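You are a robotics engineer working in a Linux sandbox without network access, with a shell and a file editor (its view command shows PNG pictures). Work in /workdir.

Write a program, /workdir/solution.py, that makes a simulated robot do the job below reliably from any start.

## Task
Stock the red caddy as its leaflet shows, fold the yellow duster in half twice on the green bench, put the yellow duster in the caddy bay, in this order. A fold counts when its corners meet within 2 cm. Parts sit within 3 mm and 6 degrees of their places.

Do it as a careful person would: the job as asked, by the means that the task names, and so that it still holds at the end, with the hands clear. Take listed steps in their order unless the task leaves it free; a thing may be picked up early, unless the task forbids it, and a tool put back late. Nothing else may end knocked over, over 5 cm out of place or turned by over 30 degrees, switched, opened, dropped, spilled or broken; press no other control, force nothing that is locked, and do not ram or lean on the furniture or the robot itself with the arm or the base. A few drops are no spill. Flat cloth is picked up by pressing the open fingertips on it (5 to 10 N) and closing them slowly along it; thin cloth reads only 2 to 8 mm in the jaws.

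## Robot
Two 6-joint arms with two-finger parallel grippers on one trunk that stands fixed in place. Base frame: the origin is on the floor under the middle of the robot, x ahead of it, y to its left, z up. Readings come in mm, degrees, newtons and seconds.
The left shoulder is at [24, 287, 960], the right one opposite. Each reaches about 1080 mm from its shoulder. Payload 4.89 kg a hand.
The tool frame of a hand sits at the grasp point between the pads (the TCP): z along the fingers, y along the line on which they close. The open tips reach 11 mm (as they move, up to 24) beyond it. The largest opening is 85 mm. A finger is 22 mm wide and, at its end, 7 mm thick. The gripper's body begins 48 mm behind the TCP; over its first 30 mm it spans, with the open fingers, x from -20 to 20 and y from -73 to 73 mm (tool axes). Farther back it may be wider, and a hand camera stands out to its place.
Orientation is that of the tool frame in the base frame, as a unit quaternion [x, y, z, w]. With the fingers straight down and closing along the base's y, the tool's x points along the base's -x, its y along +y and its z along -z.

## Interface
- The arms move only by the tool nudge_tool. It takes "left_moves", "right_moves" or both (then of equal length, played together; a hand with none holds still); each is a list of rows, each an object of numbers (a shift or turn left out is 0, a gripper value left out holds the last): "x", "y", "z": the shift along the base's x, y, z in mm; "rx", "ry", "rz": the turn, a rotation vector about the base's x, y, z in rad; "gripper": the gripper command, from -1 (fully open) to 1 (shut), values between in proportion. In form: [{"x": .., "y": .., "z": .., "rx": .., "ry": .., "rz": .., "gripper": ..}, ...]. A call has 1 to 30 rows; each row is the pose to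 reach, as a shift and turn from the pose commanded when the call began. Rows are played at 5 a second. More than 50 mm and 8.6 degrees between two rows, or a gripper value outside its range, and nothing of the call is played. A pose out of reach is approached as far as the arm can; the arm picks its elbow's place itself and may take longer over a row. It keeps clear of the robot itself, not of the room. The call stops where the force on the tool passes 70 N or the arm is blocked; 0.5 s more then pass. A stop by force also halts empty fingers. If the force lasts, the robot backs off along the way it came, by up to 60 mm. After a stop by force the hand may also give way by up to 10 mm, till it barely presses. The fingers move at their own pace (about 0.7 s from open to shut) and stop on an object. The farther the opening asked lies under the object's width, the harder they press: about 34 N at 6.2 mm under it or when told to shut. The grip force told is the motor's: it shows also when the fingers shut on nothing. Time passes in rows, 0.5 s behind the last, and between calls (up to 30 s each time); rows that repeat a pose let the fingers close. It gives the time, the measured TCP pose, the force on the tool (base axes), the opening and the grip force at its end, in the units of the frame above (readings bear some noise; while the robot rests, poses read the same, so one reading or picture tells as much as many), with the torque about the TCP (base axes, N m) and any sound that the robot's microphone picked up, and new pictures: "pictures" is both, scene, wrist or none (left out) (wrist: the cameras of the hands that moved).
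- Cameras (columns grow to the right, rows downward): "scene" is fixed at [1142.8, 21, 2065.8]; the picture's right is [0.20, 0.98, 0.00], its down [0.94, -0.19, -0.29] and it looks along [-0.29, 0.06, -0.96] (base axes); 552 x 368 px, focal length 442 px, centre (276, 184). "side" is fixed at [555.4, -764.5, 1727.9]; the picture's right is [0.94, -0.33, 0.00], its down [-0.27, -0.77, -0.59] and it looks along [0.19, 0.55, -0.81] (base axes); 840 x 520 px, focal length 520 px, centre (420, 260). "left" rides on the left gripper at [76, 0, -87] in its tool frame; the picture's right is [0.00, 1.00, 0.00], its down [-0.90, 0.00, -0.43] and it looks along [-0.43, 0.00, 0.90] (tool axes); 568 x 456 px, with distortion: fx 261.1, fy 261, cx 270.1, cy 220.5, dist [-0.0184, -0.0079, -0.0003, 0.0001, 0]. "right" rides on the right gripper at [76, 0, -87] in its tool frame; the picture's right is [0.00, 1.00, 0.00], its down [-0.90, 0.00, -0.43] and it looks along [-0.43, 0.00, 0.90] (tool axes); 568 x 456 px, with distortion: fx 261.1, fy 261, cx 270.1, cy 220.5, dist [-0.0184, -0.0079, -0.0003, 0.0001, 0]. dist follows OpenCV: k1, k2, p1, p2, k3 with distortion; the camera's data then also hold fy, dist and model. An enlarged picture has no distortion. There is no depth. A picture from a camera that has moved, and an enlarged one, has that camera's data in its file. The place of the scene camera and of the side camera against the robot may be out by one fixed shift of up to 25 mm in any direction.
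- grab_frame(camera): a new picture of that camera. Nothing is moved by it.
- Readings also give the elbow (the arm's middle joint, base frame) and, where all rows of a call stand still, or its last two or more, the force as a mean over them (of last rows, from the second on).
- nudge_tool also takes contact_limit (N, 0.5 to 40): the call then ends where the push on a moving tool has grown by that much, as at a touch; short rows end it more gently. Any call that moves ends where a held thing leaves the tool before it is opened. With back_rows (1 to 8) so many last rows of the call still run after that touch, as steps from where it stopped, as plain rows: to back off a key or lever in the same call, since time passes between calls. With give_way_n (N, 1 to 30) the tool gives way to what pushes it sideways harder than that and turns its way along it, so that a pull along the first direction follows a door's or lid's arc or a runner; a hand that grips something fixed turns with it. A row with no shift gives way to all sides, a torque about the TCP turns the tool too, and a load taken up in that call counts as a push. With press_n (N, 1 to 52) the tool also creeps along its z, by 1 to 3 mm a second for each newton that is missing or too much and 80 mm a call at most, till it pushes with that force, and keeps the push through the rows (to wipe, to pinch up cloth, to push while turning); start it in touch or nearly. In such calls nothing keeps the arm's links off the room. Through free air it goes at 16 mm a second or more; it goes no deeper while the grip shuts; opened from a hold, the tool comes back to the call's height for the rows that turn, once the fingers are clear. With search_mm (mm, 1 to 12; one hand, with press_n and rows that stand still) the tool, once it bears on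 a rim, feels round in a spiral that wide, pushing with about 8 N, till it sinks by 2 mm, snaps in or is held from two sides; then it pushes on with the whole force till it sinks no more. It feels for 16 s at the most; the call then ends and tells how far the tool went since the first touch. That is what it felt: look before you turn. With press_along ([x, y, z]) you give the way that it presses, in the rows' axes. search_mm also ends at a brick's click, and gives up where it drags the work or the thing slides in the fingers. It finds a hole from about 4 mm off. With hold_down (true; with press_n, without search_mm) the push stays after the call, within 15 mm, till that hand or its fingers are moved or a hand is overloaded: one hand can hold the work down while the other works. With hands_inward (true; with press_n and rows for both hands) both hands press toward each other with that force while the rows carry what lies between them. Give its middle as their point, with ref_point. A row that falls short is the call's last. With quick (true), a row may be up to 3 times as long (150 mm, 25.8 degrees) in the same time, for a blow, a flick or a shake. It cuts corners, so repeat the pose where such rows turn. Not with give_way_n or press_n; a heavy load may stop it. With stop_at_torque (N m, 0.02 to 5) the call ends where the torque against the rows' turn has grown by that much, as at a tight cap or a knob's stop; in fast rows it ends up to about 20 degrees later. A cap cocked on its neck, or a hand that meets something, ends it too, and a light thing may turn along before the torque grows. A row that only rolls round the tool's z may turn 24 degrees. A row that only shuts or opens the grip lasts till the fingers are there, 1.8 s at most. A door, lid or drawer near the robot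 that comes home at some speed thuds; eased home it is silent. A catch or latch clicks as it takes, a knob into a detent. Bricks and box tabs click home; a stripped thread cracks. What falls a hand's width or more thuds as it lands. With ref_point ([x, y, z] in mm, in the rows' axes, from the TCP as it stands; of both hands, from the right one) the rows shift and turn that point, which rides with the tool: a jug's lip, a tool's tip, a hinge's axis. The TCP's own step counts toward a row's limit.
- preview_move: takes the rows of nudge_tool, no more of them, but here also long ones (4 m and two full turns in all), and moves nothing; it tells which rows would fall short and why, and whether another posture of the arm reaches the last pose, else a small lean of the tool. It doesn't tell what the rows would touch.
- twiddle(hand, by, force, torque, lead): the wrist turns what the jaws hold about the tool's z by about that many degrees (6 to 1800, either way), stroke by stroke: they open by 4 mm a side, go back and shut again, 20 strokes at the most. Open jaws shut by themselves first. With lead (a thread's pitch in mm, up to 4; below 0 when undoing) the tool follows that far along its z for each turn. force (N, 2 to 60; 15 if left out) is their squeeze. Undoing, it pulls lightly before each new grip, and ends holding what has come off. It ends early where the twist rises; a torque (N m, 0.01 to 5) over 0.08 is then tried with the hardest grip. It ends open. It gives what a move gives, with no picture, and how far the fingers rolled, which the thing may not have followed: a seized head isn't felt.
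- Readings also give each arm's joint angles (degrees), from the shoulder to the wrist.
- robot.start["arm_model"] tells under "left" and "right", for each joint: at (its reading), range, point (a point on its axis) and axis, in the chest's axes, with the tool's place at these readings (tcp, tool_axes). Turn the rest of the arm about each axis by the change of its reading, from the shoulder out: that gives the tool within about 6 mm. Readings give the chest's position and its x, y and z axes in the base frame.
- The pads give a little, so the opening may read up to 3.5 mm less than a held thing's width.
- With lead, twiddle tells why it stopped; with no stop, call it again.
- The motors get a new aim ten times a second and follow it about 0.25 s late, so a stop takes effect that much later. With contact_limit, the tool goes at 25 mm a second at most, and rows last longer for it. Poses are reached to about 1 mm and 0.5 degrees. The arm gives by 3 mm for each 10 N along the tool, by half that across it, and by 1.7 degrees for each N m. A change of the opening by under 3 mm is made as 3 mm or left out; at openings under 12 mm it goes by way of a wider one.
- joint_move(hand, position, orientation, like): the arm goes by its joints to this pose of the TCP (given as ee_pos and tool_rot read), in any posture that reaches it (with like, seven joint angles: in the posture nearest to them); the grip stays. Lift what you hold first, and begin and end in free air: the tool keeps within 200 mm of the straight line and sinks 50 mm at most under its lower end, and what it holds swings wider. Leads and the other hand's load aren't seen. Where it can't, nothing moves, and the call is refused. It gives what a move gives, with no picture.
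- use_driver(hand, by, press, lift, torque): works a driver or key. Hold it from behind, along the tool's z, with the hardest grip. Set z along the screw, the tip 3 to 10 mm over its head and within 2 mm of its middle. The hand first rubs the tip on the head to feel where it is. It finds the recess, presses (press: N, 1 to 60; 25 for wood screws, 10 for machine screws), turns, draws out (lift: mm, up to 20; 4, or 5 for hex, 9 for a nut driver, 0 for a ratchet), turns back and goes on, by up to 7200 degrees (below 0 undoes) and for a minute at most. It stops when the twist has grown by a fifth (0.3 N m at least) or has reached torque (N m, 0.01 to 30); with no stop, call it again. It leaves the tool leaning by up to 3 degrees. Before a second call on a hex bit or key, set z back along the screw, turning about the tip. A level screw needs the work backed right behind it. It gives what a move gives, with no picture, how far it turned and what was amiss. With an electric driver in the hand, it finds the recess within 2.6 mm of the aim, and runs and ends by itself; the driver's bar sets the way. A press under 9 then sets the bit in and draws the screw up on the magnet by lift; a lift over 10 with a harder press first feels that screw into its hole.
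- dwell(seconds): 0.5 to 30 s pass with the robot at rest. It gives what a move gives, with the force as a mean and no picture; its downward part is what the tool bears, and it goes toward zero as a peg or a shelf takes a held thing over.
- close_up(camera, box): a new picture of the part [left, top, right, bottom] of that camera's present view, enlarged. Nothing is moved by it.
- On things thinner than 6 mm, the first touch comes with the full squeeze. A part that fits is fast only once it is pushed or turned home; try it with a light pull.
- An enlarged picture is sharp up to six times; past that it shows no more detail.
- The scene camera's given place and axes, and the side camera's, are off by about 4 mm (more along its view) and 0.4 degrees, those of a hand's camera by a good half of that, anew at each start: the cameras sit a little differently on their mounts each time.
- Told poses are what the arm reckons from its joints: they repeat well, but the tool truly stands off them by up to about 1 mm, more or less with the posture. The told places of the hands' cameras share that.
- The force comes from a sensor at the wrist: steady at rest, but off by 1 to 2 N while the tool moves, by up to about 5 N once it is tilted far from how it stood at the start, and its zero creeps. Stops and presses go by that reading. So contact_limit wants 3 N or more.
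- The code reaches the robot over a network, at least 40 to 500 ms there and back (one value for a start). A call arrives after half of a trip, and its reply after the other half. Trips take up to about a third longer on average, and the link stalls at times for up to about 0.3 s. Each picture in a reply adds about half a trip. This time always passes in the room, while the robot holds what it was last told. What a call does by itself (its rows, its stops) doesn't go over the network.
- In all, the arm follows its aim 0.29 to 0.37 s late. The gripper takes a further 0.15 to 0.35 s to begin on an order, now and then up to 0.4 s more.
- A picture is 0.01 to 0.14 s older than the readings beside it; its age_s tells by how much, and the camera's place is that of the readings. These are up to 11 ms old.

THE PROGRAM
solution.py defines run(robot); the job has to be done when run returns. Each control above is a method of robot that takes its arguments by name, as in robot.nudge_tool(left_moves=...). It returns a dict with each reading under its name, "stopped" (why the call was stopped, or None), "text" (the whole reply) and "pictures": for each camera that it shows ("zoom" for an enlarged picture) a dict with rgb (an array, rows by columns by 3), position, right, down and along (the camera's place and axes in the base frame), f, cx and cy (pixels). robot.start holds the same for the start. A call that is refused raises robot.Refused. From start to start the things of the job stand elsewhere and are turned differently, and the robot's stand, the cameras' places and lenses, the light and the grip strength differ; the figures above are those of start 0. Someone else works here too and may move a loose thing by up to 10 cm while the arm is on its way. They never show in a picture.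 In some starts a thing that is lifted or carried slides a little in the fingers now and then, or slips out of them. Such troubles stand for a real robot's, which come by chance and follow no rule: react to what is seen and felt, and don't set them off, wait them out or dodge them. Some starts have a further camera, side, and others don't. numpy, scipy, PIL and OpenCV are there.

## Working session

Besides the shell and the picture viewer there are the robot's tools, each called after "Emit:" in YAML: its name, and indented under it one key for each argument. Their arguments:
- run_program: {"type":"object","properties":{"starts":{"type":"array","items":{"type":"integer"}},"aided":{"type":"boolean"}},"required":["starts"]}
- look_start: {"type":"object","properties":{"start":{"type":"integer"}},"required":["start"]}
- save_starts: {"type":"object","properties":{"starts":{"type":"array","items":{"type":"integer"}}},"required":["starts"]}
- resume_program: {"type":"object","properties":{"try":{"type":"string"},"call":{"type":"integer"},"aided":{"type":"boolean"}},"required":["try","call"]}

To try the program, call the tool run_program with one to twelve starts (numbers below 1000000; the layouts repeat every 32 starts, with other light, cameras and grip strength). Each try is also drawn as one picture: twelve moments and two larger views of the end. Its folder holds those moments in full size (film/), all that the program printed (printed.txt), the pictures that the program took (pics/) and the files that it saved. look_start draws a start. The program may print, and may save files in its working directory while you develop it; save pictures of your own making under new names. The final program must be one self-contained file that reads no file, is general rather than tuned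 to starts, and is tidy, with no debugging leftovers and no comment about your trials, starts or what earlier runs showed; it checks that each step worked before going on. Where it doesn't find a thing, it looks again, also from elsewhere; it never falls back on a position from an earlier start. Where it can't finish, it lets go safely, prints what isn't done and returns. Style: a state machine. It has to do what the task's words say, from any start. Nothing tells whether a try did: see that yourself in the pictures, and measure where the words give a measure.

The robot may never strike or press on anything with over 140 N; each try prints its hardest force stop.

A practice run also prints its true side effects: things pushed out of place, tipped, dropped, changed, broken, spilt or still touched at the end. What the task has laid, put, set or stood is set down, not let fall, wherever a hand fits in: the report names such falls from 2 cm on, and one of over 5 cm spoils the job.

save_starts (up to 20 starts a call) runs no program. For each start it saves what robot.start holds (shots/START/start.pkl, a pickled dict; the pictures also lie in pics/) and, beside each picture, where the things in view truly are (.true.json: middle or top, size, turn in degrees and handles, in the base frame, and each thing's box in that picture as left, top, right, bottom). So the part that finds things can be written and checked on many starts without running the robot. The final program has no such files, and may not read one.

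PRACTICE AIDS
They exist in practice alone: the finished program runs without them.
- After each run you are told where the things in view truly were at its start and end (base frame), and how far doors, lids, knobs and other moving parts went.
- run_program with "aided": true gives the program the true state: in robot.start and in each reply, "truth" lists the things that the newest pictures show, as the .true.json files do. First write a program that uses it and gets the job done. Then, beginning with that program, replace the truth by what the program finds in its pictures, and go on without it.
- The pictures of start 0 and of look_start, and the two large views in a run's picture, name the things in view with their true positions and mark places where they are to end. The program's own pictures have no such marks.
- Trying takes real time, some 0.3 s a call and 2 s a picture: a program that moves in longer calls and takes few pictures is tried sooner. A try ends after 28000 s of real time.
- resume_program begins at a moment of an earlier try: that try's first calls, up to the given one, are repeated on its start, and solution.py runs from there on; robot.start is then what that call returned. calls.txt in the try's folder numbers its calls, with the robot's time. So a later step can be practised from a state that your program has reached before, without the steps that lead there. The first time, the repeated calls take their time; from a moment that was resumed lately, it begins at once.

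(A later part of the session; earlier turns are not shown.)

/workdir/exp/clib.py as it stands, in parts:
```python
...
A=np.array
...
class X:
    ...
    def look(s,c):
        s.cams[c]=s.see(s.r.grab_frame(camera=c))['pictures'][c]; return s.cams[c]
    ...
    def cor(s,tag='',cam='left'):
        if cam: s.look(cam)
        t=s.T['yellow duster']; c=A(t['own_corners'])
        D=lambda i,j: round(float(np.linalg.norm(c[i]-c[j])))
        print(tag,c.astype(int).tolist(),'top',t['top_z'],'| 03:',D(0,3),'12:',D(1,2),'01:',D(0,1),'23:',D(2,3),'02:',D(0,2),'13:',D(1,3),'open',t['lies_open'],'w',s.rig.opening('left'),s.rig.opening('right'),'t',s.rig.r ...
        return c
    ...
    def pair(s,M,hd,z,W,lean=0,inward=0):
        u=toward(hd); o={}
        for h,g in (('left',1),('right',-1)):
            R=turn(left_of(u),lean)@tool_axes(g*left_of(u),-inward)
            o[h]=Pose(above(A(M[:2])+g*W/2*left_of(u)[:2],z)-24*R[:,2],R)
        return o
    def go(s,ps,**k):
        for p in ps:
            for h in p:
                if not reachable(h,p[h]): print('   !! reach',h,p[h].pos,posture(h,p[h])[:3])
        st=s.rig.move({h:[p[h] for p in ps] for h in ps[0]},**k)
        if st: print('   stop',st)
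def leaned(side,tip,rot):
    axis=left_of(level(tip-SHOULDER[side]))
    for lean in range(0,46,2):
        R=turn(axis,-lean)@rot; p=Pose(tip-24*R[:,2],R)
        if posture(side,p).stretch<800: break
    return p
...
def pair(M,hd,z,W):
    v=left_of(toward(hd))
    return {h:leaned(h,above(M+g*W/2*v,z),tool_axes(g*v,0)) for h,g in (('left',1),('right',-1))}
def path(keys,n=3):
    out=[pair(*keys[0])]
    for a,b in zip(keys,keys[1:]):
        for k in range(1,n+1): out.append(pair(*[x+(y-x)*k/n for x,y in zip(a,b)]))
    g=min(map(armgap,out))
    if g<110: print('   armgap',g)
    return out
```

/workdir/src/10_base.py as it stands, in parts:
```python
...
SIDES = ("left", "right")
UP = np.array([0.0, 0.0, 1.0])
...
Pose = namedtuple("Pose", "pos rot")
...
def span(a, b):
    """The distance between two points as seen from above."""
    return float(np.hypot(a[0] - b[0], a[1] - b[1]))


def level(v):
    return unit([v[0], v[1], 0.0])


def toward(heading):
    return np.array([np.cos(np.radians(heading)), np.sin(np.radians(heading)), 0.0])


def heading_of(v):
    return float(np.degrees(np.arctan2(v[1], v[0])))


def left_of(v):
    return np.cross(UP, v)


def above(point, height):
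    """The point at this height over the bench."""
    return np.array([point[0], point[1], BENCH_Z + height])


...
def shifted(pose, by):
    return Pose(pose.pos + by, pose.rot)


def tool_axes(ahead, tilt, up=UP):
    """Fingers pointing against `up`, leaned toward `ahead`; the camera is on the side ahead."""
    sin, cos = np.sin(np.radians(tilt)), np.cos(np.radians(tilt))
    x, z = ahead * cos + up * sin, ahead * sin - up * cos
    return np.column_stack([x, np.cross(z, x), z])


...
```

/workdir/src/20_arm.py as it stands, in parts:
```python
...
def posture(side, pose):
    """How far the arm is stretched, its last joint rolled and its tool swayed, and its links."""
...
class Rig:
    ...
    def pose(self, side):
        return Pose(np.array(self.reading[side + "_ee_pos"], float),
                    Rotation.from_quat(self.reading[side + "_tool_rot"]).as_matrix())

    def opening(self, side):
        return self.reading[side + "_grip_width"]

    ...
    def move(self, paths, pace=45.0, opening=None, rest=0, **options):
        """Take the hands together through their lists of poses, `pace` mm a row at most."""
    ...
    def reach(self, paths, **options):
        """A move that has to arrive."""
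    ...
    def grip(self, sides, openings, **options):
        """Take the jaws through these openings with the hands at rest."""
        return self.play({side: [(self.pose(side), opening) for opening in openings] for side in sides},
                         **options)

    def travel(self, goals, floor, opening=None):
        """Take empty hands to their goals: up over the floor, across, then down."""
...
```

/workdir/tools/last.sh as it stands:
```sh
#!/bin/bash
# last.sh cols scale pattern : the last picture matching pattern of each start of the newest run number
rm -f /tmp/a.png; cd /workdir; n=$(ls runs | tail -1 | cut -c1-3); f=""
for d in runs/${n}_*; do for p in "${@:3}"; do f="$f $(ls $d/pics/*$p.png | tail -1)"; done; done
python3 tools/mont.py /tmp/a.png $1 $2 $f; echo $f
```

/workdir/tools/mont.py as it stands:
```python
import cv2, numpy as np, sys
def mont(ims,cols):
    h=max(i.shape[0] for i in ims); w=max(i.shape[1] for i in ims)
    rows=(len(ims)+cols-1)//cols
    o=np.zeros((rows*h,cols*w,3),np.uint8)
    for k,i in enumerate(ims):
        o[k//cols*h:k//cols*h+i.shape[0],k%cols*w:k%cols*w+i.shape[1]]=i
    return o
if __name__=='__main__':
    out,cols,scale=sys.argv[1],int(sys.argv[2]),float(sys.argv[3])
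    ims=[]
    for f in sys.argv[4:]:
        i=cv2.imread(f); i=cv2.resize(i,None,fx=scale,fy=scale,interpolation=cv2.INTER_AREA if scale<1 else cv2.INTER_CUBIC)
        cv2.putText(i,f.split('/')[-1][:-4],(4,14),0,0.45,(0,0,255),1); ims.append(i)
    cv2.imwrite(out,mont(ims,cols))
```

Emit:
run_program:
  starts: [3,6,7,21,14,0]
  aided: true

```text
start 3: the program ran to its end; ended at 43 s after 19 calls; force stops 0; side effects: none; picture: runs/017_start3/film.png
truly, at the start (base frame, mm): oil dropper middle [745.0, -437.0, 791.0], turned 178.0 degrees; thread locker middle [623.0, -201.0, 775.0], turned 165.0 degrees; grease pot middle [823.0, -419.0, 767.0], turned 32.0 degrees; sealant stick middle [644.0, -258.0, 777.0], turned -150.0 degrees; leak tester middle [686.0, 4.0, 787.0], turned -146.0 degrees; graphite puffer middle [644.0, -83.0, 778.0], turned 92.0 degrees; yellow duster middle [808.0, 284.0, 742.0], its own corners [[701.0, 452.0, 741.0], [632.0, 202.0, 741.0], [908.0, 101.0, 741.0], [990.0, 386.0, 741.0]], 94% lying open; green bench top [946.0, 110.0, 740.0], turned -90.0 degrees; caddy bay top [824.0, -190.0, 744.0], turned -90.0 degrees; red caddy middle [856.0, -190.0, 753.0], turned -90.0 degrees
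truly, at the end (base frame, mm): oil dropper middle [745.0, -437.0, 791.0], turned 178.0 degrees; thread locker middle [623.0, -201.0, 775.0], turned 165.0 degrees; grease pot middle [823.0, -419.0, 767.0], turned 32.0 degrees; sealant stick middle [644.0, -258.0, 777.0], turned -150.0 degrees; leak tester middle [686.0, 4.0, 787.0], turned -146.0 degrees; graphite puffer middle [644.0, -83.0, 778.0], turned 92.0 degrees; yellow duster middle [787.0, 234.0, 742.0], its own corners [[860.0, 375.0, 745.0], [635.0, 187.0, 745.0], [628.0, 192.0, 742.0], [851.0, 385.0, 741.0]], 52% lying open; green bench top [946.0, 110.0, 740.0], turned -90.0 degrees; caddy bay top [824.0, -190.0, 744.0], turned -90.0 degrees
start [[701, 452, 741], [632, 202, 741], [908, 101, 741], [990, 386, 741]] top 770.0 | 03: 296 12: 294 01: 259 23: 297 02: 407 13: 403 open 0.94 w 85.1 85.1 t 0.0
{'a': 16, 'w': 42, 'rel': 'air', 'h': 15}
  touch [(array([713.4, 436. , 762.9]), np.float64(6.2)), (array([652.3, 208.7, 762.9]), np.float64(8.3))]
  pinched [(4.0, 4.5), (4.4, 6.5)] None
hang [[856, 393, 1040], [632, 205, 1039], [639, 194, 770], [857, 394, 770]] top 1054.0 | 03: 270 12: 269 01: 292 23: 296 02: 399 13: 398 open 0.1 w 2.5 2.9 t 26.1
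laid [[953, 278, 865], [730, 90, 866], [635, 186, 742], [862, 374, 741]] top 879.0 | 03: 181 12: 183 01: 292 23: 295 02: 353 13: 337 open 0.53 w 2.5 2.9 t 31.5
-50.3686553284166 [748.5 280.  741.5] [744.4 298.1   0. ]
over [[872, 361, 756], [646, 175, 755], [628, 192, 742], [851, 385, 741]] top 770.0 | 03: 35 12: 28 01: 293 23: 295 02: 297 13: 294 open 0.5 w 2.5 2.9 t 35.7
open [[860, 375, 745], [635, 187, 745], [628, 192, 742], [851, 385, 741]] top 756.0 | 03: 14 12: 9 01: 293 23: 295 02: 296 13: 293 open 0.52 w 50.0 50.0 t 39.6
up [[860, 375, 745], [635, 187, 745], [628, 192, 742], [851, 385, 741]] top 756.0 | 03: 14 12: 9 01: 293 23: 295 02: 296 13: 293 open 0.52 w 84.7 85.1 t 42.5

start 6: the program ran to its end; ended at 48 s after 20 calls; force stops 0; side effects: none; picture: runs/017_start6/film.png
truly, at the start (base frame, mm): oil dropper middle [774.0, -410.0, 791.0], turned 138.0 degrees; thread locker middle [624.0, -311.0, 775.0], turned -6.0 degrees; grease pot middle [644.0, -390.0, 767.0], turned -153.0 degrees; sealant stick middle [649.0, -188.0, 777.0], turned -80.0 degrees; leak tester middle [663.0, -128.0, 787.0], turned -118.0 degrees; graphite puffer middle [645.0, -11.0, 778.0], turned 109.0 degrees; yellow duster middle [830.0, 257.0, 742.0], its own corners [[687.0, 395.0, 741.0], [678.0, 136.0, 741.0], [970.0, 103.0, 741.0], [983.0, 398.0, 741.0]], 94% lying open; green bench top [946.0, 110.0, 740.0], turned -90.0 degrees; caddy bay top [823.0, -190.0, 744.0], turned -90.0 degrees; red caddy middle [856.0, -190.0, 753.0], turned -90.0 degrees
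truly, at the end (base frame, mm): oil dropper middle [774.0, -410.0, 791.0], turned 138.0 degrees; thread locker middle [624.0, -311.0, 775.0], turned -6.0 degrees; grease pot middle [644.0, -390.0, 767.0], turned -153.0 degrees; sealant stick middle [649.0, -188.0, 777.0], turned -80.0 degrees; leak tester middle [663.0, -128.0, 787.0], turned -118.0 degrees; graphite puffer middle [645.0, -11.0, 778.0], turned 109.0 degrees; yellow duster middle [799.0, 235.0, 744.0], its own corners [[874.0, 367.0, 742.0], [700.0, 129.0, 743.0], [629.0, 203.0, 742.0], [868.0, 371.0, 741.0]], 51% lying open; green bench top [946.0, 110.0, 740.0], turned -90.0 degrees; caddy bay top [823.0, -190.0, 744.0], turned -90.0 degrees
start [[687, 395, 741], [678, 136, 741], [970, 103, 741], [983, 398, 741]] top 770.0 | 03: 296 12: 294 01: 259 23: 295 02: 407 13: 402 open 0.94 w 85.1 85.1 t 0.0
{'a': 28, 'w': 42, 'rel': 'press', 'h': 4}
  touch [(array([715.1, 382.3, 763.7]), np.float64(5.6)), (array([707.4, 145.7, 763.7]), np.float64(7.1))]
  pinched [(2.3, 41.1), (2.3, 41.1)] None
hang [[853, 400, 1027], [632, 209, 1023], [638, 197, 785], [859, 393, 785]] top 1054.0 | 03: 242 12: 238 01: 292 23: 295 02: 382 13: 377 open 0.11 w 2.3 2.3 t 28.4
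laid [[949, 285, 852], [726, 93, 850], [657, 175, 742], [871, 373, 741]] top 879.0 | 03: 162 12: 152 01: 294 23: 292 02: 331 13: 334 open 0.5 w 2.3 2.3 t 34.2
-47.22396124038548 [764.  274.  741.5] [744.4 298.1   0. ]
over [[896, 350, 742], [697, 129, 742], [633, 202, 742], [870, 372, 741]] top 765.0 | 03: 34 12: 97 01: 297 23: 292 02: 302 13: 298 open 0.51 w 2.3 2.3 t 38.8
open [[874, 368, 742], [696, 130, 742], [629, 203, 742], [868, 372, 741]] top 762.0 | 03: 7 12: 99 01: 297 23: 293 02: 295 13: 297 open 0.51 w 42.5 41.9 t 43.3
up [[874, 367, 742], [700, 129, 743], [629, 203, 742], [868, 371, 741]] top 761.0 | 03: 7 12: 103 01: 295 23: 292 02: 295 13: 295 open 0.51 w 85.1 85.1 t 47.1

start 7: the program ran to its end; ended at 45 s after 19 calls; force stops 0; side effects: none; picture: runs/017_start7/film.png
truly, at the start (base frame, mm): oil dropper middle [682.0, -394.0, 791.0], turned 53.0 degrees; thread locker middle [803.0, -400.0, 775.0], turned -12.0 degrees; grease pot middle [644.0, -156.0, 767.0], turned -156.0 degrees; sealant stick middle [668.0, -246.0, 777.0], turned -62.0 degrees; leak tester middle [710.0, 5.0, 787.0], turned -36.0 degrees; graphite puffer middle [632.0, -39.0, 778.0], turned 117.0 degrees; yellow duster middle [828.0, 277.0, 742.0], its own corners [[671.0, 399.0, 741.0], [690.0, 140.0, 741.0], [984.0, 139.0, 741.0], [964.0, 434.0, 741.0]], 94% lying open; green bench top [946.0, 110.0, 740.0], turned -90.0 degrees; caddy bay top [823.0, -190.0, 744.0], turned -90.0 degrees
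truly, at the end (base frame, mm): oil dropper middle [682.0, -394.0, 791.0], turned 53.0 degrees; thread locker middle [803.0, -400.0, 775.0], turned -12.0 degrees; grease pot middle [644.0, -156.0, 767.0], turned -156.0 degrees; sealant stick middle [668.0, -246.0, 777.0], turned -62.0 degrees; leak tester middle [710.0, 5.0, 787.0], turned -36.0 degrees; graphite puffer middle [632.0, -39.0, 778.0], turned 117.0 degrees; yellow duster middle [792.0, 234.0, 745.0], its own corners [[849.0, 381.0, 743.0], [671.0, 155.0, 743.0], [642.0, 177.0, 742.0], [850.0, 385.0, 741.0]], 47% lying open; green bench top [946.0, 110.0, 740.0], turned -90.0 degrees; caddy bay top [823.0, -190.0, 744.0], turned -90.0 degrees
start [[671, 399, 741], [690, 140, 741], [984, 139, 741], [964, 434, 741]] top 770.0 | 03: 295 12: 294 01: 260 23: 296 02: 407 13: 402 open 0.94 w 85.1 85.1 t 0.0
{'a': 28, 'w': 42, 'rel': 'air', 'h': 8}
  touch [(array([700.8, 389.4, 763.6]), np.float64(11.3)), (array([718.5, 152.4, 763.5]), np.float64(7.5))]
  pinched [(2.8, 6.6), (3.2, 3.5)] None
hang [[852, 400, 1027], [632, 209, 1023], [637, 195, 786], [857, 393, 785]] top 1055.0 | 03: 242 12: 237 01: 291 23: 296 02: 383 13: 376 open 0.11 w 2.8 2.3 t 26.4
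laid [[948, 286, 852], [727, 93, 849], [640, 178, 742], [850, 385, 741]] top 879.0 | 03: 178 12: 162 01: 293 23: 295 02: 344 13: 335 open 0.51 w 2.8 2.3 t 31.8
-45.41219274140232 [745.  281.5 741.5] [744.4 298.1   0. ]
over [[859, 376, 743], [671, 154, 742], [643, 175, 744], [850, 385, 741]] top 767.0 | 03: 13 12: 35 01: 291 23: 295 02: 295 13: 292 open 0.47 w 2.8 2.3 t 35.9
open [[849, 381, 743], [671, 155, 743], [642, 177, 742], [850, 385, 741]] top 768.0 | 03: 5 12: 36 01: 288 23: 294 02: 291 13: 291 open 0.47 w 50.8 49.7 t 40.6
up [[849, 381, 743], [671, 155, 743], [642, 177, 742], [850, 385, 741]] top 768.0 | 03: 5 12: 36 01: 288 23: 294 02: 291 13: 291 open 0.47 w 85.1 85.1 t 44.2

start 21: the program ran to its end; ended at 46 s after 19 calls; force stops 0; side effects: none; picture: runs/017_start21/film.png
truly, at the start (base frame, mm): oil dropper middle [721.0, -518.0, 791.0], turned -170.0 degrees; thread locker middle [801.0, -98.0, 775.0], turned 139.0 degrees; grease pot middle [649.0, -299.0, 767.0], turned -77.0 degrees; sealant stick middle [788.0, -497.0, 777.0], turned -49.0 degrees; leak tester middle [683.0, -60.0, 787.0], turned 50.0 degrees; graphite puffer middle [644.0, -124.0, 778.0], turned 97.0 degrees; yellow duster middle [839.0, 143.0, 742.0], its own corners [[699.0, 284.0, 741.0], [685.0, 26.0, 741.0], [976.0, -13.0, 741.0], [994.0, 282.0, 741.0]], 93% lying open; green bench top [946.0, 10.0, 740.0], turned -90.0 degrees; caddy bay top [824.0, -290.0, 744.0], turned -90.0 degrees; red caddy middle [856.0, -290.0, 753.0], turned -90.0 degrees
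truly, at the end (base frame, mm): oil dropper middle [721.0, -518.0, 791.0], turned -170.0 degrees; thread locker middle [801.0, -98.0, 775.0], turned 139.0 degrees; grease pot middle [649.0, -299.0, 767.0], turned -77.0 degrees; sealant stick middle [788.0, -497.0, 777.0], turned -49.0 degrees; leak tester middle [683.0, -60.0, 787.0], turned 50.0 degrees; graphite puffer middle [644.0, -124.0, 778.0], turned 97.0 degrees; yellow duster middle [791.0, 240.0, 743.0], its own corners [[863.0, 382.0, 745.0], [642.0, 195.0, 744.0], [635.0, 193.0, 742.0], [861.0, 387.0, 741.0]], 48% lying open; green bench top [946.0, 10.0, 740.0], turned -90.0 degrees; caddy bay top [824.0, -290.0, 744.0], turned -90.0 degrees
start [[699, 284, 741], [685, 26, 741], [976, -13, 741], [994, 282, 741]] top 770.0 | 03: 295 12: 294 01: 258 23: 296 02: 406 13: 401 open 0.93 w 85.1 85.1 t 0.0
{'a': 16, 'w': 42, 'rel': 'air', 'h': 6}
  touch [(array([715.5, 271.1, 762.9]), np.float64(6.0)), (array([703.5,  36.9, 763.6]), np.float64(8.0))]
  pinched [(3.7, 5.2), (3.0, 5.7)] None
hang [[857, 393, 1044], [632, 205, 1039], [632, 207, 770], [863, 389, 773]] top 1054.0 | 03: 271 12: 269 01: 293 23: 294 02: 400 13: 397 open 0.06 w 2.2 3.0 t 26.8
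laid [[954, 277, 868], [728, 90, 866], [635, 193, 742], [852, 390, 741]] top 878.0 | 03: 198 12: 186 01: 293 23: 293 02: 353 13: 348 open 0.53 w 2.2 3.0 t 32.2
-47.7657618342495 [743.5 291.5 741.5] [744.4 298.1   0. ]
over [[865, 378, 750], [646, 182, 746], [635, 193, 742], [853, 393, 741]] top 761.0 | 03: 21 12: 16 01: 294 23: 296 02: 295 13: 296 open 0.47 w 2.2 3.0 t 37.1
open [[876, 372, 742], [642, 195, 744], [635, 193, 742], [861, 387, 741]] top 757.0 | 03: 21 12: 8 01: 293 23: 298 02: 300 13: 291 open 0.48 w 50.0 49.6 t 41.5
up [[863, 382, 745], [642, 195, 744], [635, 193, 742], [861, 387, 741]] top 757.0 | 03: 7 12: 8 01: 290 23: 298 02: 296 13: 291 open 0.48 w 85.1 85.1 t 44.9

start 14: the program ran to its end; ended at 44 s after 19 calls; force stops 0; side effects: none; picture: runs/017_start14/film.png
truly, at the start (base frame, mm): oil dropper middle [674.0, -344.0, 791.0], turned 83.0 degrees; thread locker middle [741.0, -107.0, 775.0], turned 18.0 degrees; grease pot middle [651.0, -148.0, 767.0], turned -54.0 degrees; sealant stick middle [650.0, -474.0, 777.0], turned 10.0 degrees; leak tester middle [644.0, -62.0, 787.0], turned 3.0 degrees; graphite puffer middle [658.0, -238.0, 778.0], turned -10.0 degrees; yellow duster middle [802.0, 143.0, 742.0], its own corners [[636.0, 252.0, 741.0], [675.0, -4.0, 741.0], [968.0, 18.0, 741.0], [926.0, 310.0, 741.0]], 94% lying open; green bench top [946.0, 10.0, 740.0], turned -90.0 degrees; caddy bay top [823.0, -290.0, 744.0], turned -90.0 degrees
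truly, at the end (base frame, mm): oil dropper middle [674.0, -344.0, 791.0], turned 83.0 degrees; thread locker middle [741.0, -107.0, 775.0], turned 18.0 degrees; grease pot middle [651.0, -148.0, 767.0], turned -54.0 degrees; sealant stick middle [650.0, -474.0, 777.0], turned 10.0 degrees; leak tester middle [644.0, -62.0, 787.0], turned 3.0 degrees; graphite puffer middle [658.0, -238.0, 778.0], turned -10.0 degrees; yellow duster middle [799.0, 230.0, 742.0], its own corners [[880.0, 361.0, 743.0], [658.0, 177.0, 743.0], [638.0, 190.0, 742.0], [866.0, 381.0, 741.0]], 51% lying open; green bench top [946.0, 10.0, 740.0], turned -90.0 degrees; caddy bay top [823.0, -290.0, 744.0], turned -90.0 degrees
start [[636, 252, 741], [675, -4, 741], [968, 18, 741], [926, 310, 741]] top 770.0 | 03: 296 12: 294 01: 259 23: 295 02: 406 13: 402 open 0.94 w 85.3 85.3 t 0.0
{'a': 16, 'w': 42, 'rel': 'back', 'h': 8}
  touch [(array([655.1, 242.3, 763. ]), np.float64(8.4)), (array([691.7,  10.5, 762.5]), np.float64(8.1))]
  pinched [(2.5, 32.9), (4.0, 6.7)] None
hang [[857, 393, 1041], [634, 205, 1040], [635, 198, 771], [854, 396, 770]] top 1054.0 | 03: 271 12: 269 01: 292 23: 295 02: 400 13: 397 open 0.1 w 2.5 2.5 t 28.3
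laid [[954, 278, 866], [731, 90, 867], [639, 190, 742], [866, 381, 741]] top 881.0 | 03: 184 12: 185 01: 292 23: 297 02: 350 13: 345 open 0.52 w 2.5 2.5 t 33.6
-49.922418187135996 [752.5 285.5 741.5] [744.4 298.1   0. ]
over [[889, 353, 750], [667, 165, 750], [639, 190, 742], [866, 381, 741]] top 763.0 | 03: 37 12: 38 01: 291 23: 297 02: 299 13: 294 open 0.52 w 2.5 2.5 t 37.4
open [[881, 361, 743], [658, 177, 742], [639, 190, 742], [866, 381, 741]] top 757.0 | 03: 25 12: 23 01: 289 23: 297 02: 296 13: 291 open 0.51 w 41.8 42.1 t 39.9
up [[880, 361, 743], [658, 177, 743], [638, 190, 742], [866, 381, 741]] top 757.0 | 03: 24 12: 24 01: 288 23: 297 02: 296 13: 291 open 0.51 w 85.3 85.3 t 43.1

start 0: the program ran to its end; ended at 43 s after 19 calls; force stops 0; side effects: none; picture: runs/017_start0/film.png
truly, at the start (base frame, mm): oil dropper middle [701.0, -442.0, 791.0], turned 124.0 degrees; thread locker middle [804.0, -11.0, 775.0], turned -23.0 degrees; grease pot middle [663.0, -286.0, 767.0], turned -109.0 degrees; sealant stick middle [640.0, -454.0, 777.0], turned 31.0 degrees; leak tester middle [668.0, -77.0, 787.0], turned -7.0 degrees; graphite puffer middle [641.0, -187.0, 778.0], turned 154.0 degrees; yellow duster middle [830.0, 210.0, 742.0], its own corners [[649.0, 293.0, 741.0], [727.0, 46.0, 741.0], [1013.0, 112.0, 741.0], [927.0, 395.0, 741.0]], 94% lying open; green bench top [946.0, 60.0, 740.0], turned -90.0 degrees; caddy bay top [824.0, -240.0, 744.0], turned -90.0 degrees
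truly, at the end (base frame, mm): oil dropper middle [701.0, -442.0, 791.0], turned 124.0 degrees; thread locker middle [804.0, -11.0, 775.0], turned -23.0 degrees; grease pot middle [663.0, -286.0, 767.0], turned -109.0 degrees; sealant stick middle [640.0, -454.0, 777.0], turned 31.0 degrees; leak tester middle [668.0, -77.0, 787.0], turned -7.0 degrees; graphite puffer middle [641.0, -187.0, 778.0], turned 154.0 degrees; yellow duster middle [788.0, 246.0, 745.0], its own corners [[862.0, 389.0, 748.0], [643.0, 200.0, 743.0], [630.0, 200.0, 742.0], [870.0, 374.0, 741.0]], 45% lying open; green bench top [946.0, 60.0, 740.0], turned -90.0 degrees; caddy bay top [824.0, -240.0, 744.0], turned -90.0 degrees
start [[649, 293, 741], [727, 46, 741], [1013, 112, 741], [927, 395, 741]] top 770.0 | 03: 296 12: 294 01: 259 23: 296 02: 407 13: 402 open 0.94 w 85.3 85.3 t 0.0
{'a': 16, 'w': 42, 'rel': 'air', 'h': 22}
  touch [(array([669.3, 286.2, 762.9]), np.float64(5.5)), (array([740.6,  62.7, 763.2]), np.float64(7.6))]
  pinched [(2.9, 9.4), (2.9, 7.8)] None
hang [[860, 395, 1042], [634, 204, 1040], [629, 209, 771], [861, 389, 772]] top 1054.0 | 03: 270 12: 269 01: 296 23: 294 02: 402 13: 397 open 0.06 w 2.9 2.9 t 26.5
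laid [[957, 281, 868], [730, 90, 865], [639, 190, 742], [870, 374, 741]] top 880.0 | 03: 180 12: 183 01: 297 23: 295 02: 354 13: 340 open 0.51 w 2.9 2.9 t 31.9
-51.46138834888855 [754.5 282.  741.5] [744.4 298.1   0. ]
over [[884, 364, 764], [651, 180, 763], [630, 200, 742], [870, 374, 741]] top 777.0 | 03: 29 12: 36 01: 297 23: 296 02: 303 13: 293 open 0.45 w 2.9 2.9 t 36.1
open [[862, 389, 748], [643, 200, 743], [630, 200, 742], [870, 374, 741]] top 769.0 | 03: 18 12: 13 01: 289 23: 296 02: 299 13: 286 open 0.45 w 50.5 50.5 t 39.6
up [[862, 389, 748], [643, 200, 743], [630, 200, 742], [870, 374, 741]] top 769.0 | 03: 18 12: 13 01: 289 23: 296 02: 299 13: 286 open 0.45 w 85.3 85.3 t 42.5
```

```bash
cd /workdir; tools/last.sh 3 0.8 right
```

```text
runs/017_start0/pics/024_right.png runs/017_start14/pics/024_right.png runs/017_start21/pics/025_right.png runs/017_start3/pics/024_right.png runs/017_start6/pics/026_right.png runs/017_start7/pics/024_right.png
```

View /tmp/a.png

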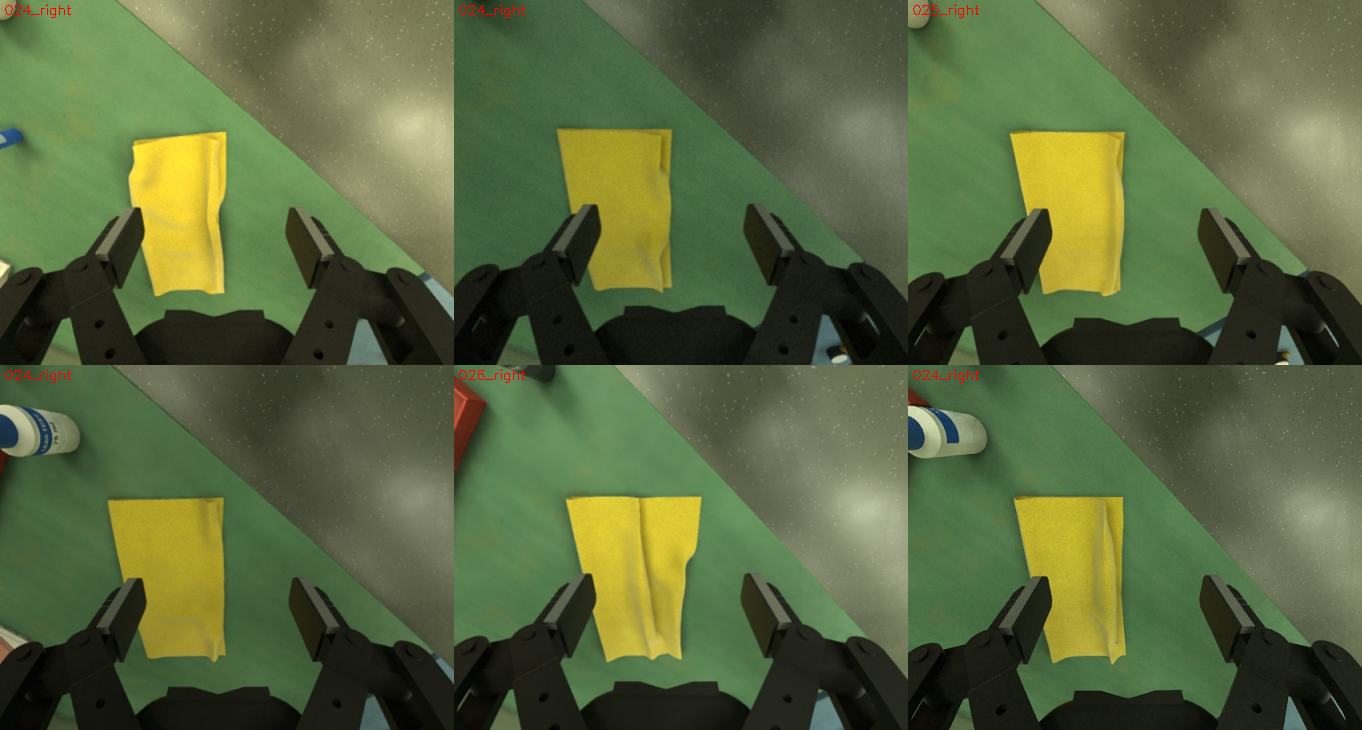

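```bash
cd /workdir; python3 - <<'E'
s=open('exp/clib.py').read()
s=s.replace("""    return {h:leaned(h,above(M+g*W/2*v,z),tool_axes(g*v,0)) for h,g in (('left',1),('right',-1))}""",
"""    return {h:leaned(h,above(M+g*W/2*v,z),tool_axes(g*v,-8 if W<200 else 0)) for h,g in (('left',1),('right',-1))}""")
s=s.replace("""print(tag,c.astype(int).tolist(),'top',t['top_z'],'| 03:',D(0,3),'12:',D(1,2),'01:',D(0,1),'23:',D(2,3),'02:',D(0,2),'13:',D(1,3),'open',t['lies_open'],'w',s.rig.opening('left'),s.rig.opening('right'),'t',s.rig.reading['clock'])""",
"""if tag: print(tag,' '.join('%d,%d,%d'%(p[0],p[1],p[2]-740) for p in c),'top',int(t['top_z']-740),'|',D(0,3),D(1,2),'|',D(0,1),D(2,3),D(0,2),D(1,3),'w',s.rig.opening('left'),s.rig.opening('right'))""")
open('exp/clib.py','w').write(s)
E
cat > exp/c4.py <<'E'
VAR={ (701,452):dict(a=16,w=42,h=13,stow='lift'), (687,395):dict(a=20,w=52,h=15,stow='lift'), (671,399):dict(a=16,w=46,h=15,stow='slide'),
      (699,284):dict(a=20,w=52,h=20,stow='slide')}
def pinch(x,P,R,w):
    rig=x.rig; tip=lambda h,z:Pose(above(P[h],z)-22*R[h][:,2],R[h])
    rig.travel({h:tip(h,120) for h in P},860,opening=w)
    rig.reach({h:[tip(h,18)] for h in P})
    rig.grip(list(P),[w]*7,press_n=7,press_along=[0,0,-1])
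    rig.grip(list(P),list(np.linspace(w,0,10))+[0,0],press_n=7,press_along=[0,0,-1])
def fold(x,P,hd,W,O,H,a,w,h,free,sp):
    rig=x.rig; v=left_of(toward(hd))
    pinch(x,P,{'left':tool_axes(v,sp),'right':tool_axes(-v,sp)},w); x.cor('pinched')
    M=(P['left']+P['right'])/2; u=toward(H); L=296-a-w/2; R=L-140
    x.go([pair(M,hd,25,span(P['left'],P['right'])),pair(M,hd,50,W)],pace=12)
    x.go(path([(M,hd,50,W),(M+toward(hd)*60,hd,290,W),(O,H,290,W)]),pace=25,rest=4); x.cor('hang')
    x.go(path([(O,H,290,W),(O+u*15,H,L-12,W),(O+u*140,H,R+5,W)]),pace=15); T,H=free(x.cor('laid'),H); u=toward(H)
    x.go(path([(T+u*(140-R*np.sin(t)),H,R*np.cos(t)+5,W) for t in np.radians([10,30,50,65])],1),pace=14); T,H=free(x.cor('near'),H); u=toward(H); x.look('right')
    x.go([pair(T+u*20,H,h,W)],pace=10); x.cor('over')
    rig.grip(SIDES,[10,20,30,40,40])
    rig.move({s:[shifted(rig.pose(s),UP*60)] for s in SIDES},pace=20)
    x.go([pair(T,H,150,W)],opening=70); c=x.cor('up'); x.look('right'); return c,H
def run(robot):
    x=X(robot); rig=x.rig; c=x.cor('',None)
    V=VAR[min(VAR,key=lambda k:span(k,c[0]))]; print(V); ins=13
    u=level(c[3]+c[2]-c[0]-c[1]); v=left_of(u)
    P={'left':c[0]+level(c[3]-c[0])*16-v*ins,'right':c[1]+level(c[2]-c[1])*16+v*ins}
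    y0=max(x.cad.origin[1]+185,90); H=-55; O=A([x.edge+25,y0+116,0])+148*left_of(toward(H))
    c,H=fold(x,P,heading_of(u),268,O,H,16,42,12,lambda c,H:((c[2]+c[3])/2,heading_of(left_of(c[2]-c[3]))),0)
    u=toward(H); v=left_of(u); a,w=V['a'],V['w']; B=(c[1]+c[2])/2; wid=142
    P={'left':B+v*a+u*ins,'right':B+v*a+u*(wid-ins)}; H2=-25; O=A([x.edge+60,y0+130,0])
    c,H=fold(x,P,H+90,wid-2*ins,O,H2,a,w,V['h'],lambda c,H:((c[0]+c[3])/2-left_of(toward(H))*wid/2,H),-8)
    u=toward(H); v=left_of(u); K=c.mean(axis=0)-v*wid/2+u*140
    rig.travel({'left':Pose(A([520,480,1050.]),tool_axes(toward(120),0))},900)
    x.look('right')
    lean=next(l for l in range(0,40,2) if posture('right',Pose(above(K,60),tool_axes(-v,-l))).stretch<800)
    pinch(x,{'right':K-u*20},{'right':tool_axes(-v,-lean)},56); x.cor('pinch3','right')
    one=lambda M,hd,z:{'right':leaned('right',above(M,z),tool_axes(-left_of(toward(hd)),0))}
    bay=x.cad.origin; K=K-u*20
    if V['stow']=='lift':
        x.go([one(K,H,30),one(K-u*30,H,200),one(bay+[0,70,0],-90,200)],pace=20,rest=3); x.cor('hang3','right')
        x.go([one(bay+[0,70,0],-90,115),one(bay+[0,55,0],-90,90),one(bay+[0,-45,0],-90,22)],pace=12); x.cor('in','right')
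    else:
        x.go([one(K,H,30),one(K+[0,-20,0],-60,60),one(bay+[0,130,0],-90,60),one(bay+[0,0,0],-90,45),one(bay+[0,-60,0],-90,22)],pace=12); x.cor('in','right')
    rig.grip(['right'],[10,20,30,40,50,50]); x.go([one(bay,-90,200)],pace=20); x.cor('end','right')
E
./mk exp/clib.py exp/c4.py
```

```text
(no output)
```

Emit:
run_program:
  starts: [3,6,7,21]
  aided: true

```text
start 3: the program ran to its end; ended at 118 s after 55 calls; force stops 0; side effects: none; picture: runs/018_start3/film.png
truly, at the start (base frame, mm): oil dropper middle [745.0, -437.0, 791.0], turned 178.0 degrees; thread locker middle [623.0, -201.0, 775.0], turned 165.0 degrees; grease pot middle [823.0, -419.0, 767.0], turned 32.0 degrees; sealant stick middle [644.0, -258.0, 777.0], turned -150.0 degrees; leak tester middle [686.0, 4.0, 787.0], turned -146.0 degrees; graphite puffer middle [644.0, -83.0, 778.0], turned 92.0 degrees; yellow duster middle [808.0, 284.0, 742.0], its own corners [[701.0, 452.0, 741.0], [632.0, 202.0, 741.0], [908.0, 101.0, 741.0], [990.0, 386.0, 741.0]], 94% lying open; green bench top [946.0, 110.0, 740.0], turned -90.0 degrees; caddy bay top [824.0, -190.0, 744.0], turned -90.0 degrees; red caddy middle [856.0, -190.0, 753.0], turned -90.0 degrees
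truly, at the end (base frame, mm): oil dropper middle [745.0, -437.0, 791.0], turned 178.0 degrees; thread locker middle [623.0, -201.0, 775.0], turned 165.0 degrees; grease pot middle [823.0, -419.0, 767.0], turned 32.0 degrees; sealant stick middle [644.0, -258.0, 777.0], turned -150.0 degrees; leak tester middle [686.0, 4.0, 787.0], turned -146.0 degrees; graphite puffer middle [644.0, -83.0, 778.0], turned 92.0 degrees; yellow duster middle [718.0, 148.0, 750.0], its own corners [[726.0, 275.0, 741.0], [714.0, 228.0, 757.0], [705.0, 139.0, 751.0], [659.0, 187.0, 741.0]], 32% lying open; green bench top [946.0, 110.0, 740.0], turned -90.0 degrees; caddy bay top [824.0, -190.0, 744.0], turned -90.0 degrees; red caddy middle [856.0, -190.0, 753.0], turned -90.0 degrees; caddy leaflet middle [1140.0, -68.0, 873.0], turned -94.0 degrees
{'a': 16, 'w': 42, 'h': 13, 'stow': 'lift'}
pinched 715,448,1 647,199,2 895,106,1 975,393,1 top 22 | 266 265 | 258 298 386 381 w 4.0 3.2
hang 872,375,290 633,209,290 629,208,21 875,370,20 top 305 | 270 269 | 291 295 399 397 w 2.9 2.9
laid 953,260,125 714,93,124 637,194,2 878,367,1 top 138 | 180 176 | 292 297 345 342 w 2.9 2.9
near 896,341,56 658,170,56 637,194,2 878,367,1 top 69 | 63 63 | 293 297 303 300 w 2.9 2.9
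over 888,350,12 651,180,13 637,194,2 875,369,1 top 28 | 26 23 | 292 295 296 293 w 3.2 2.9
up 866,374,1 633,204,1 637,194,2 875,368,1 top 24 | 11 11 | 288 295 291 292 w 69.9 69.9
pinched 850,376,1 648,208,28 644,199,0 868,357,1 top 28 | 26 30 | 264 274 272 267 w 3.2 4.8
hang 687,297,23 696,286,315 604,229,220 656,187,1 top 315 | 116 144 | 292 229 224 332 w 2.9 4.4
laid 705,292,1 824,227,149 729,183,61 658,190,1 top 149 | 112 137 | 201 93 127 225 w 2.9 4.4
near 714,288,1 711,229,80 681,152,20 659,192,1 top 80 | 111 102 | 99 49 141 102 w 2.9 4.4
over 714,288,1 705,234,38 679,151,14 657,193,1 top 38 | 111 90 | 66 49 142 73 w 2.9 4.4
up 714,288,1 694,242,20 682,152,13 657,193,1 top 35 | 111 91 | 54 49 140 64 w 70.5 70.9
pinch3 726,275,1 714,228,18 705,139,11 659,187,1 top 38 | 111 90 | 51 67 138 71 w 70.5 0.0
hang3 726,275,1 714,228,17 705,139,11 659,187,1 top 38 | 111 90 | 51 67 138 70 w 70.5 0.0
in 726,275,1 714,228,17 705,139,11 659,187,1 top 38 | 111 90 | 51 67 138 70 w 70.5 0.0
end 726,275,1 714,228,17 705,139,11 659,187,1 top 38 | 111 90 | 51 67 138 70 w 70.5 50.4

start 6: the program ran to its end; ended at 121 s after 55 calls; force stops 0; side effects: none; picture: runs/018_start6/film.png
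truly, at the start (base frame, mm): oil dropper middle [774.0, -410.0, 791.0], turned 138.0 degrees; thread locker middle [624.0, -311.0, 775.0], turned -6.0 degrees; grease pot middle [644.0, -390.0, 767.0], turned -153.0 degrees; sealant stick middle [649.0, -188.0, 777.0], turned -80.0 degrees; leak tester middle [663.0, -128.0, 787.0], turned -118.0 degrees; graphite puffer middle [645.0, -11.0, 778.0], turned 109.0 degrees; yellow duster middle [830.0, 257.0, 742.0], its own corners [[687.0, 395.0, 741.0], [678.0, 136.0, 741.0], [970.0, 103.0, 741.0], [983.0, 398.0, 741.0]], 94% lying open; green bench top [946.0, 110.0, 740.0], turned -90.0 degrees; caddy bay top [823.0, -190.0, 744.0], turned -90.0 degrees; red caddy middle [856.0, -190.0, 753.0], turned -90.0 degrees
truly, at the end (base frame, mm): oil dropper middle [774.0, -410.0, 791.0], turned 138.0 degrees; thread locker middle [624.0, -311.0, 775.0], turned -6.0 degrees; grease pot middle [644.0, -390.0, 767.0], turned -153.0 degrees; sealant stick middle [649.0, -188.0, 777.0], turned -80.0 degrees; leak tester middle [663.0, -128.0, 787.0], turned -118.0 degrees; graphite puffer middle [645.0, -11.0, 778.0], turned 109.0 degrees; yellow duster middle [813.0, -165.0, 762.0], its own corners [[854.0, -140.0, 745.0], [863.0, -105.0, 745.0], [842.0, -97.0, 755.0], [823.0, -90.0, 745.0]], 21% lying open; green bench top [946.0, 110.0, 740.0], turned -90.0 degrees; caddy bay top [823.0, -190.0, 744.0], turned -90.0 degrees; red caddy middle [856.0, -190.0, 753.0], turned -90.0 degrees; caddy leaflet middle [1157.0, -222.0, 873.0], turned -86.0 degrees
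{'a': 20, 'w': 52, 'h': 15, 'stow': 'lift'}
pinched 703,394,1 693,136,2 956,103,1 968,401,1 top 25 | 265 265 | 258 298 386 382 w 2.9 2.9
hang 872,376,290 634,209,290 630,207,20 871,378,20 top 304 | 270 270 | 291 296 400 397 w 2.9 2.9
laid 952,260,123 715,94,124 634,196,2 874,370,1 top 137 | 182 178 | 289 296 346 341 w 2.9 2.9
near 891,344,55 656,173,56 634,196,2 874,370,1 top 69 | 62 63 | 291 296 301 299 w 2.9 2.9
over 884,353,11 650,182,12 634,196,2 869,372,1 top 27 | 26 23 | 290 294 295 290 w 2.9 2.9
up 862,376,1 634,200,1 634,196,2 870,372,1 top 26 | 9 4 | 288 294 290 292 w 70.4 70.4
pinched 845,372,1 641,218,17 652,203,12 860,357,1 top 30 | 21 19 | 256 259 257 260 w 8.5 5.2
hang 704,294,37 700,295,304 692,277,300 694,279,33 top 318 | 18 20 | 267 267 264 272 w 3.6 3.2
laid 726,293,1 826,236,129 819,218,125 705,273,1 top 143 | 29 20 | 172 177 172 180 w 3.6 3.2
near 726,293,1 755,276,66 747,258,62 705,273,1 top 80 | 29 20 | 73 76 73 82 w 3.6 3.2
over 726,293,1 737,285,29 729,267,25 705,273,1 top 43 | 29 20 | 31 34 36 44 w 3.6 3.2
up 725,294,1 710,300,9 712,273,5 705,273,1 top 32 | 29 27 | 18 8 25 29 w 70.0 70.7
pinch3 738,287,1 723,292,8 726,265,5 718,266,1 top 31 | 29 27 | 17 9 25 27 w 70.0 5.9
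hang3 841,-127,10 848,-93,43 842,-92,46 831,-85,11 top 199 | 43 7 | 48 37 50 37 w 70.0 1.6
in 854,-140,5 862,-107,7 844,-103,20 820,-91,5 top 47 | 60 23 | 34 31 41 45 w 70.0 1.6
end 854,-140,5 863,-105,5 842,-97,15 823,-90,5 top 45 | 59 25 | 36 23 46 43 w 70.0 49.7

start 7: the program ran to its end; ended at 116 s after 54 calls; force stops 0; side effects: none; picture: runs/018_start7/film.png
truly, at the start (base frame, mm): oil dropper middle [682.0, -394.0, 791.0], turned 53.0 degrees; thread locker middle [803.0, -400.0, 775.0], turned -12.0 degrees; grease pot middle [644.0, -156.0, 767.0], turned -156.0 degrees; sealant stick middle [668.0, -246.0, 777.0], turned -62.0 degrees; leak tester middle [710.0, 5.0, 787.0], turned -36.0 degrees; graphite puffer middle [632.0, -39.0, 778.0], turned 117.0 degrees; yellow duster middle [828.0, 277.0, 742.0], its own corners [[671.0, 399.0, 741.0], [690.0, 140.0, 741.0], [984.0, 139.0, 741.0], [964.0, 434.0, 741.0]], 94% lying open; green bench top [946.0, 110.0, 740.0], turned -90.0 degrees; caddy bay top [823.0, -190.0, 744.0], turned -90.0 degrees
truly, at the end (base frame, mm): oil dropper middle [682.0, -394.0, 791.0], turned 53.0 degrees; thread locker middle [803.0, -400.0, 775.0], turned -12.0 degrees; grease pot middle [644.0, -156.0, 767.0], turned -156.0 degrees; sealant stick middle [668.0, -246.0, 777.0], turned -62.0 degrees; leak tester middle [710.0, 5.0, 787.0], turned -36.0 degrees; graphite puffer middle [632.0, -39.0, 778.0], turned 117.0 degrees; yellow duster middle [719.0, 165.0, 749.0], its own corners [[718.0, 295.0, 741.0], [706.0, 229.0, 745.0], [710.0, 128.0, 746.0], [658.0, 206.0, 741.0]], 32% lying open; green bench top [946.0, 110.0, 740.0], turned -90.0 degrees; caddy bay top [823.0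, -190.0, 744.0], turned -90.0 degrees; red caddy middle [856.0, -190.0, 753.0], turned -90.0 degrees; caddy leaflet middle [1166.0, -195.0, 873.0], turned -85.0 degrees
{'a': 16, 'w': 46, 'h': 15, 'stow': 'slide'}
pinched 686,400,1 705,142,2 970,138,1 949,435,1 top 24 | 265 265 | 259 298 386 381 w 2.8 3.9
hang 873,376,289 634,208,290 629,206,21 873,373,20 top 304 | 269 269 | 292 296 400 397 w 2.8 2.3
laid 953,261,125 714,94,125 636,194,2 876,368,1 top 138 | 181 177 | 292 296 347 342 w 2.8 2.3
near 895,342,54 658,171,56 636,194,2 876,368,1 top 69 | 62 63 | 292 296 303 299 w 2.8 2.3
over 887,352,12 651,180,13 636,194,2 872,370,1 top 26 | 26 23 | 292 294 297 292 w 2.8 2.3
up 864,375,1 644,189,3 636,194,1 873,369,1 top 26 | 11 10 | 288 295 291 291 w 70.4 70.4
pinched 845,375,1 654,195,4 625,180,1 857,365,1 top 25 | 16 33 | 262 297 294 265 w 7.1 3.7
hang 701,300,24 695,284,289 594,192,212 664,208,1 top 309 | 102 157 | 266 223 242 299 w 2.8 3.7
laid 718,298,1 822,225,120 723,134,39 662,209,1 top 141 | 105 157 | 174 104 168 200 w 2.8 3.7
near 720,297,1 720,239,53 688,139,14 659,208,1 top 74 | 108 112 | 78 76 162 86 w 2.8 3.7
over 720,297,1 707,244,14 688,140,10 659,208,1 top 35 | 108 106 | 56 74 160 61 w 2.8 3.7
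up 720,297,1 690,246,7 690,139,11 659,208,1 top 37 | 108 107 | 59 76 161 49 w 70.8 70.4
pinch3 718,295,1 706,229,5 710,128,5 658,206,1 top 36 | 107 101 | 67 94 167 53 w 70.8 0.0
in 718,295,1 706,229,5 710,128,6 658,206,1 top 36 | 107 101 | 67 94 167 53 w 70.8 0.0
end 718,295,1 706,229,5 710,128,6 658,206,1 top 36 | 107 101 | 67 94 167 53 w 70.8 49.9

start 21: the program ran to its end; ended at 118 s after 54 calls; force stops 0; side effects: none; picture: runs/018_start21/film.png
truly, at the start (base frame, mm): oil dropper middle [721.0, -518.0, 791.0], turned -170.0 degrees; thread locker middle [801.0, -98.0, 775.0], turned 139.0 degrees; grease pot middle [649.0, -299.0, 767.0], turned -77.0 degrees; sealant stick middle [788.0, -497.0, 777.0], turned -49.0 degrees; leak tester middle [683.0, -60.0, 787.0], turned 50.0 degrees; graphite puffer middle [644.0, -124.0, 778.0], turned 97.0 degrees; yellow duster middle [839.0, 143.0, 742.0], its own corners [[699.0, 284.0, 741.0], [685.0, 26.0, 741.0], [976.0, -13.0, 741.0], [994.0, 282.0, 741.0]], 93% lying open; green bench top [946.0, 10.0, 740.0], turned -90.0 degrees; caddy bay top [824.0, -290.0, 744.0], turned -90.0 degrees; red caddy middle [856.0, -290.0, 753.0], turned -90.0 degrees
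truly, at the end (base frame, mm): oil dropper middle [721.0, -518.0, 791.0], turned -170.0 degrees; thread locker middle [830.0, -123.0, 750.0], turned -107.0 degrees; grease pot middle [649.0, -299.0, 767.0], turned -77.0 degrees; sealant stick middle [788.0, -497.0, 777.0], turned -49.0 degrees; leak tester middle [683.0, -60.0, 787.0], turned 50.0 degrees; graphite puffer middle [644.0, -124.0, 778.0], turned 97.0 degrees; yellow duster middle [820.0, -280.0, 751.0], its own corners [[923.0, -193.0, 749.0], [874.0, -204.0, 747.0], [795.0, -271.0, 749.0], [800.0, -176.0, 745.0]], 33% lying open; green bench top [946.0, 10.0, 740.0], turned -90.0 degrees; caddy bay top [824.0, -290.0, 744.0], turned -90.0 degrees; red caddy middle [856.0, -290.0, 753.0], turned -90.0 degrees; caddy leaflet middle [1154.0, -329.0, 873.0], turned -96.0 degrees
{'a': 20, 'w': 52, 'h': 20, 'stow': 'slide'}
pinched 716,283,1 701,25,2 962,-12,1 979,285,1 top 22 | 263 264 | 258 297 384 381 w 2.2 2.2
hang 873,375,290 633,208,289 629,210,19 871,380,21 top 304 | 269 270 | 292 296 400 398 w 2.2 2.2
laid 954,260,124 713,93,125 634,198,2 877,369,1 top 138 | 181 180 | 293 297 348 344 w 2.2 2.2
near 895,343,56 655,174,55 634,198,2 877,369,1 top 70 | 63 62 | 294 297 303 300 w 2.2 2.2
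over 887,352,12 648,184,14 634,198,2 874,371,1 top 28 | 26 23 | 292 296 296 294 w 2.2 2.2
up 867,377,1 631,208,2 635,198,2 875,370,1 top 16 | 11 11 | 290 295 293 293 w 70.3 70.3
pinched 851,372,1 642,227,9 648,195,1 870,350,1 top 23 | 29 34 | 254 271 269 259 w 9.6 3.3
hang 694,293,35 702,298,294 628,229,213 640,210,12 top 310 | 102 130 | 259 202 200 302 w 9.6 3.3
laid 720,287,1 828,238,120 751,173,40 592,211,1 top 135 | 149 129 | 168 168 124 266 w 9.6 3.3
near 748,257,1 697,247,56 655,151,10 597,225,1 top 71 | 154 114 | 76 94 141 116 w 9.6 3.3
over 749,257,1 696,245,25 655,151,8 597,225,1 top 40 | 155 104 | 59 94 142 104 w 9.6 3.3
up 748,257,1 656,256,1 655,152,7 598,224,1 top 38 | 154 104 | 92 92 140 66 w 70.3 69.9
pinch3 763,248,1 670,242,1 675,140,7 611,207,1 top 35 | 157 102 | 93 93 139 69 w 70.3 1.9
in 923,-194,9 870,-205,7 795,-271,9 800,-176,5 top 38 | 124 100 | 54 95 149 76 w 70.3 1.9
end 923,-193,9 874,-204,7 795,-271,9 800,-176,5 top 38 | 124 104 | 50 95 150 79 w 70.3 50.0
```

```bash
cd /workdir; ls runs/018_start3/pics | grep png | tr '\n' ' '; echo; rm /tmp/a.png; python3 - <<'E'
import glob,sys,cv2
sys.path.insert(0,'tools')
from mont import mont
ims=[]
for s in (3,6,21):
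    f=sorted(glob.glob(f'runs/018_start{s}/pics/*_[lr]*.png'))
    for k in (8,9,10):
        i=cv2.imread(f[k+1]); cv2.putText(i,f'{s} '+f[k+1][-14:-4],(4,14),0,0.5,(0,0,255),1); ims.append(cv2.resize(i[:400],None,fx=.8,fy=.8))
cv2.imwrite('/tmp/a.png',mont(ims,3))
E
```

```text
000_left.png 000_right.png 000_scene.png 000_side.png 001_scene.png 008_left.png 012_left.png 014_left.png 017_left.png 018_right.png 020_left.png 025_left.png 026_right.png 033_left.png 037_left.png 039_left.png 042_left.png 043_right.png 045_left.png 050_left.png 051_right.png 053_right.png 061_right.png 064_right.png 066_right.png 070_right.png 
```

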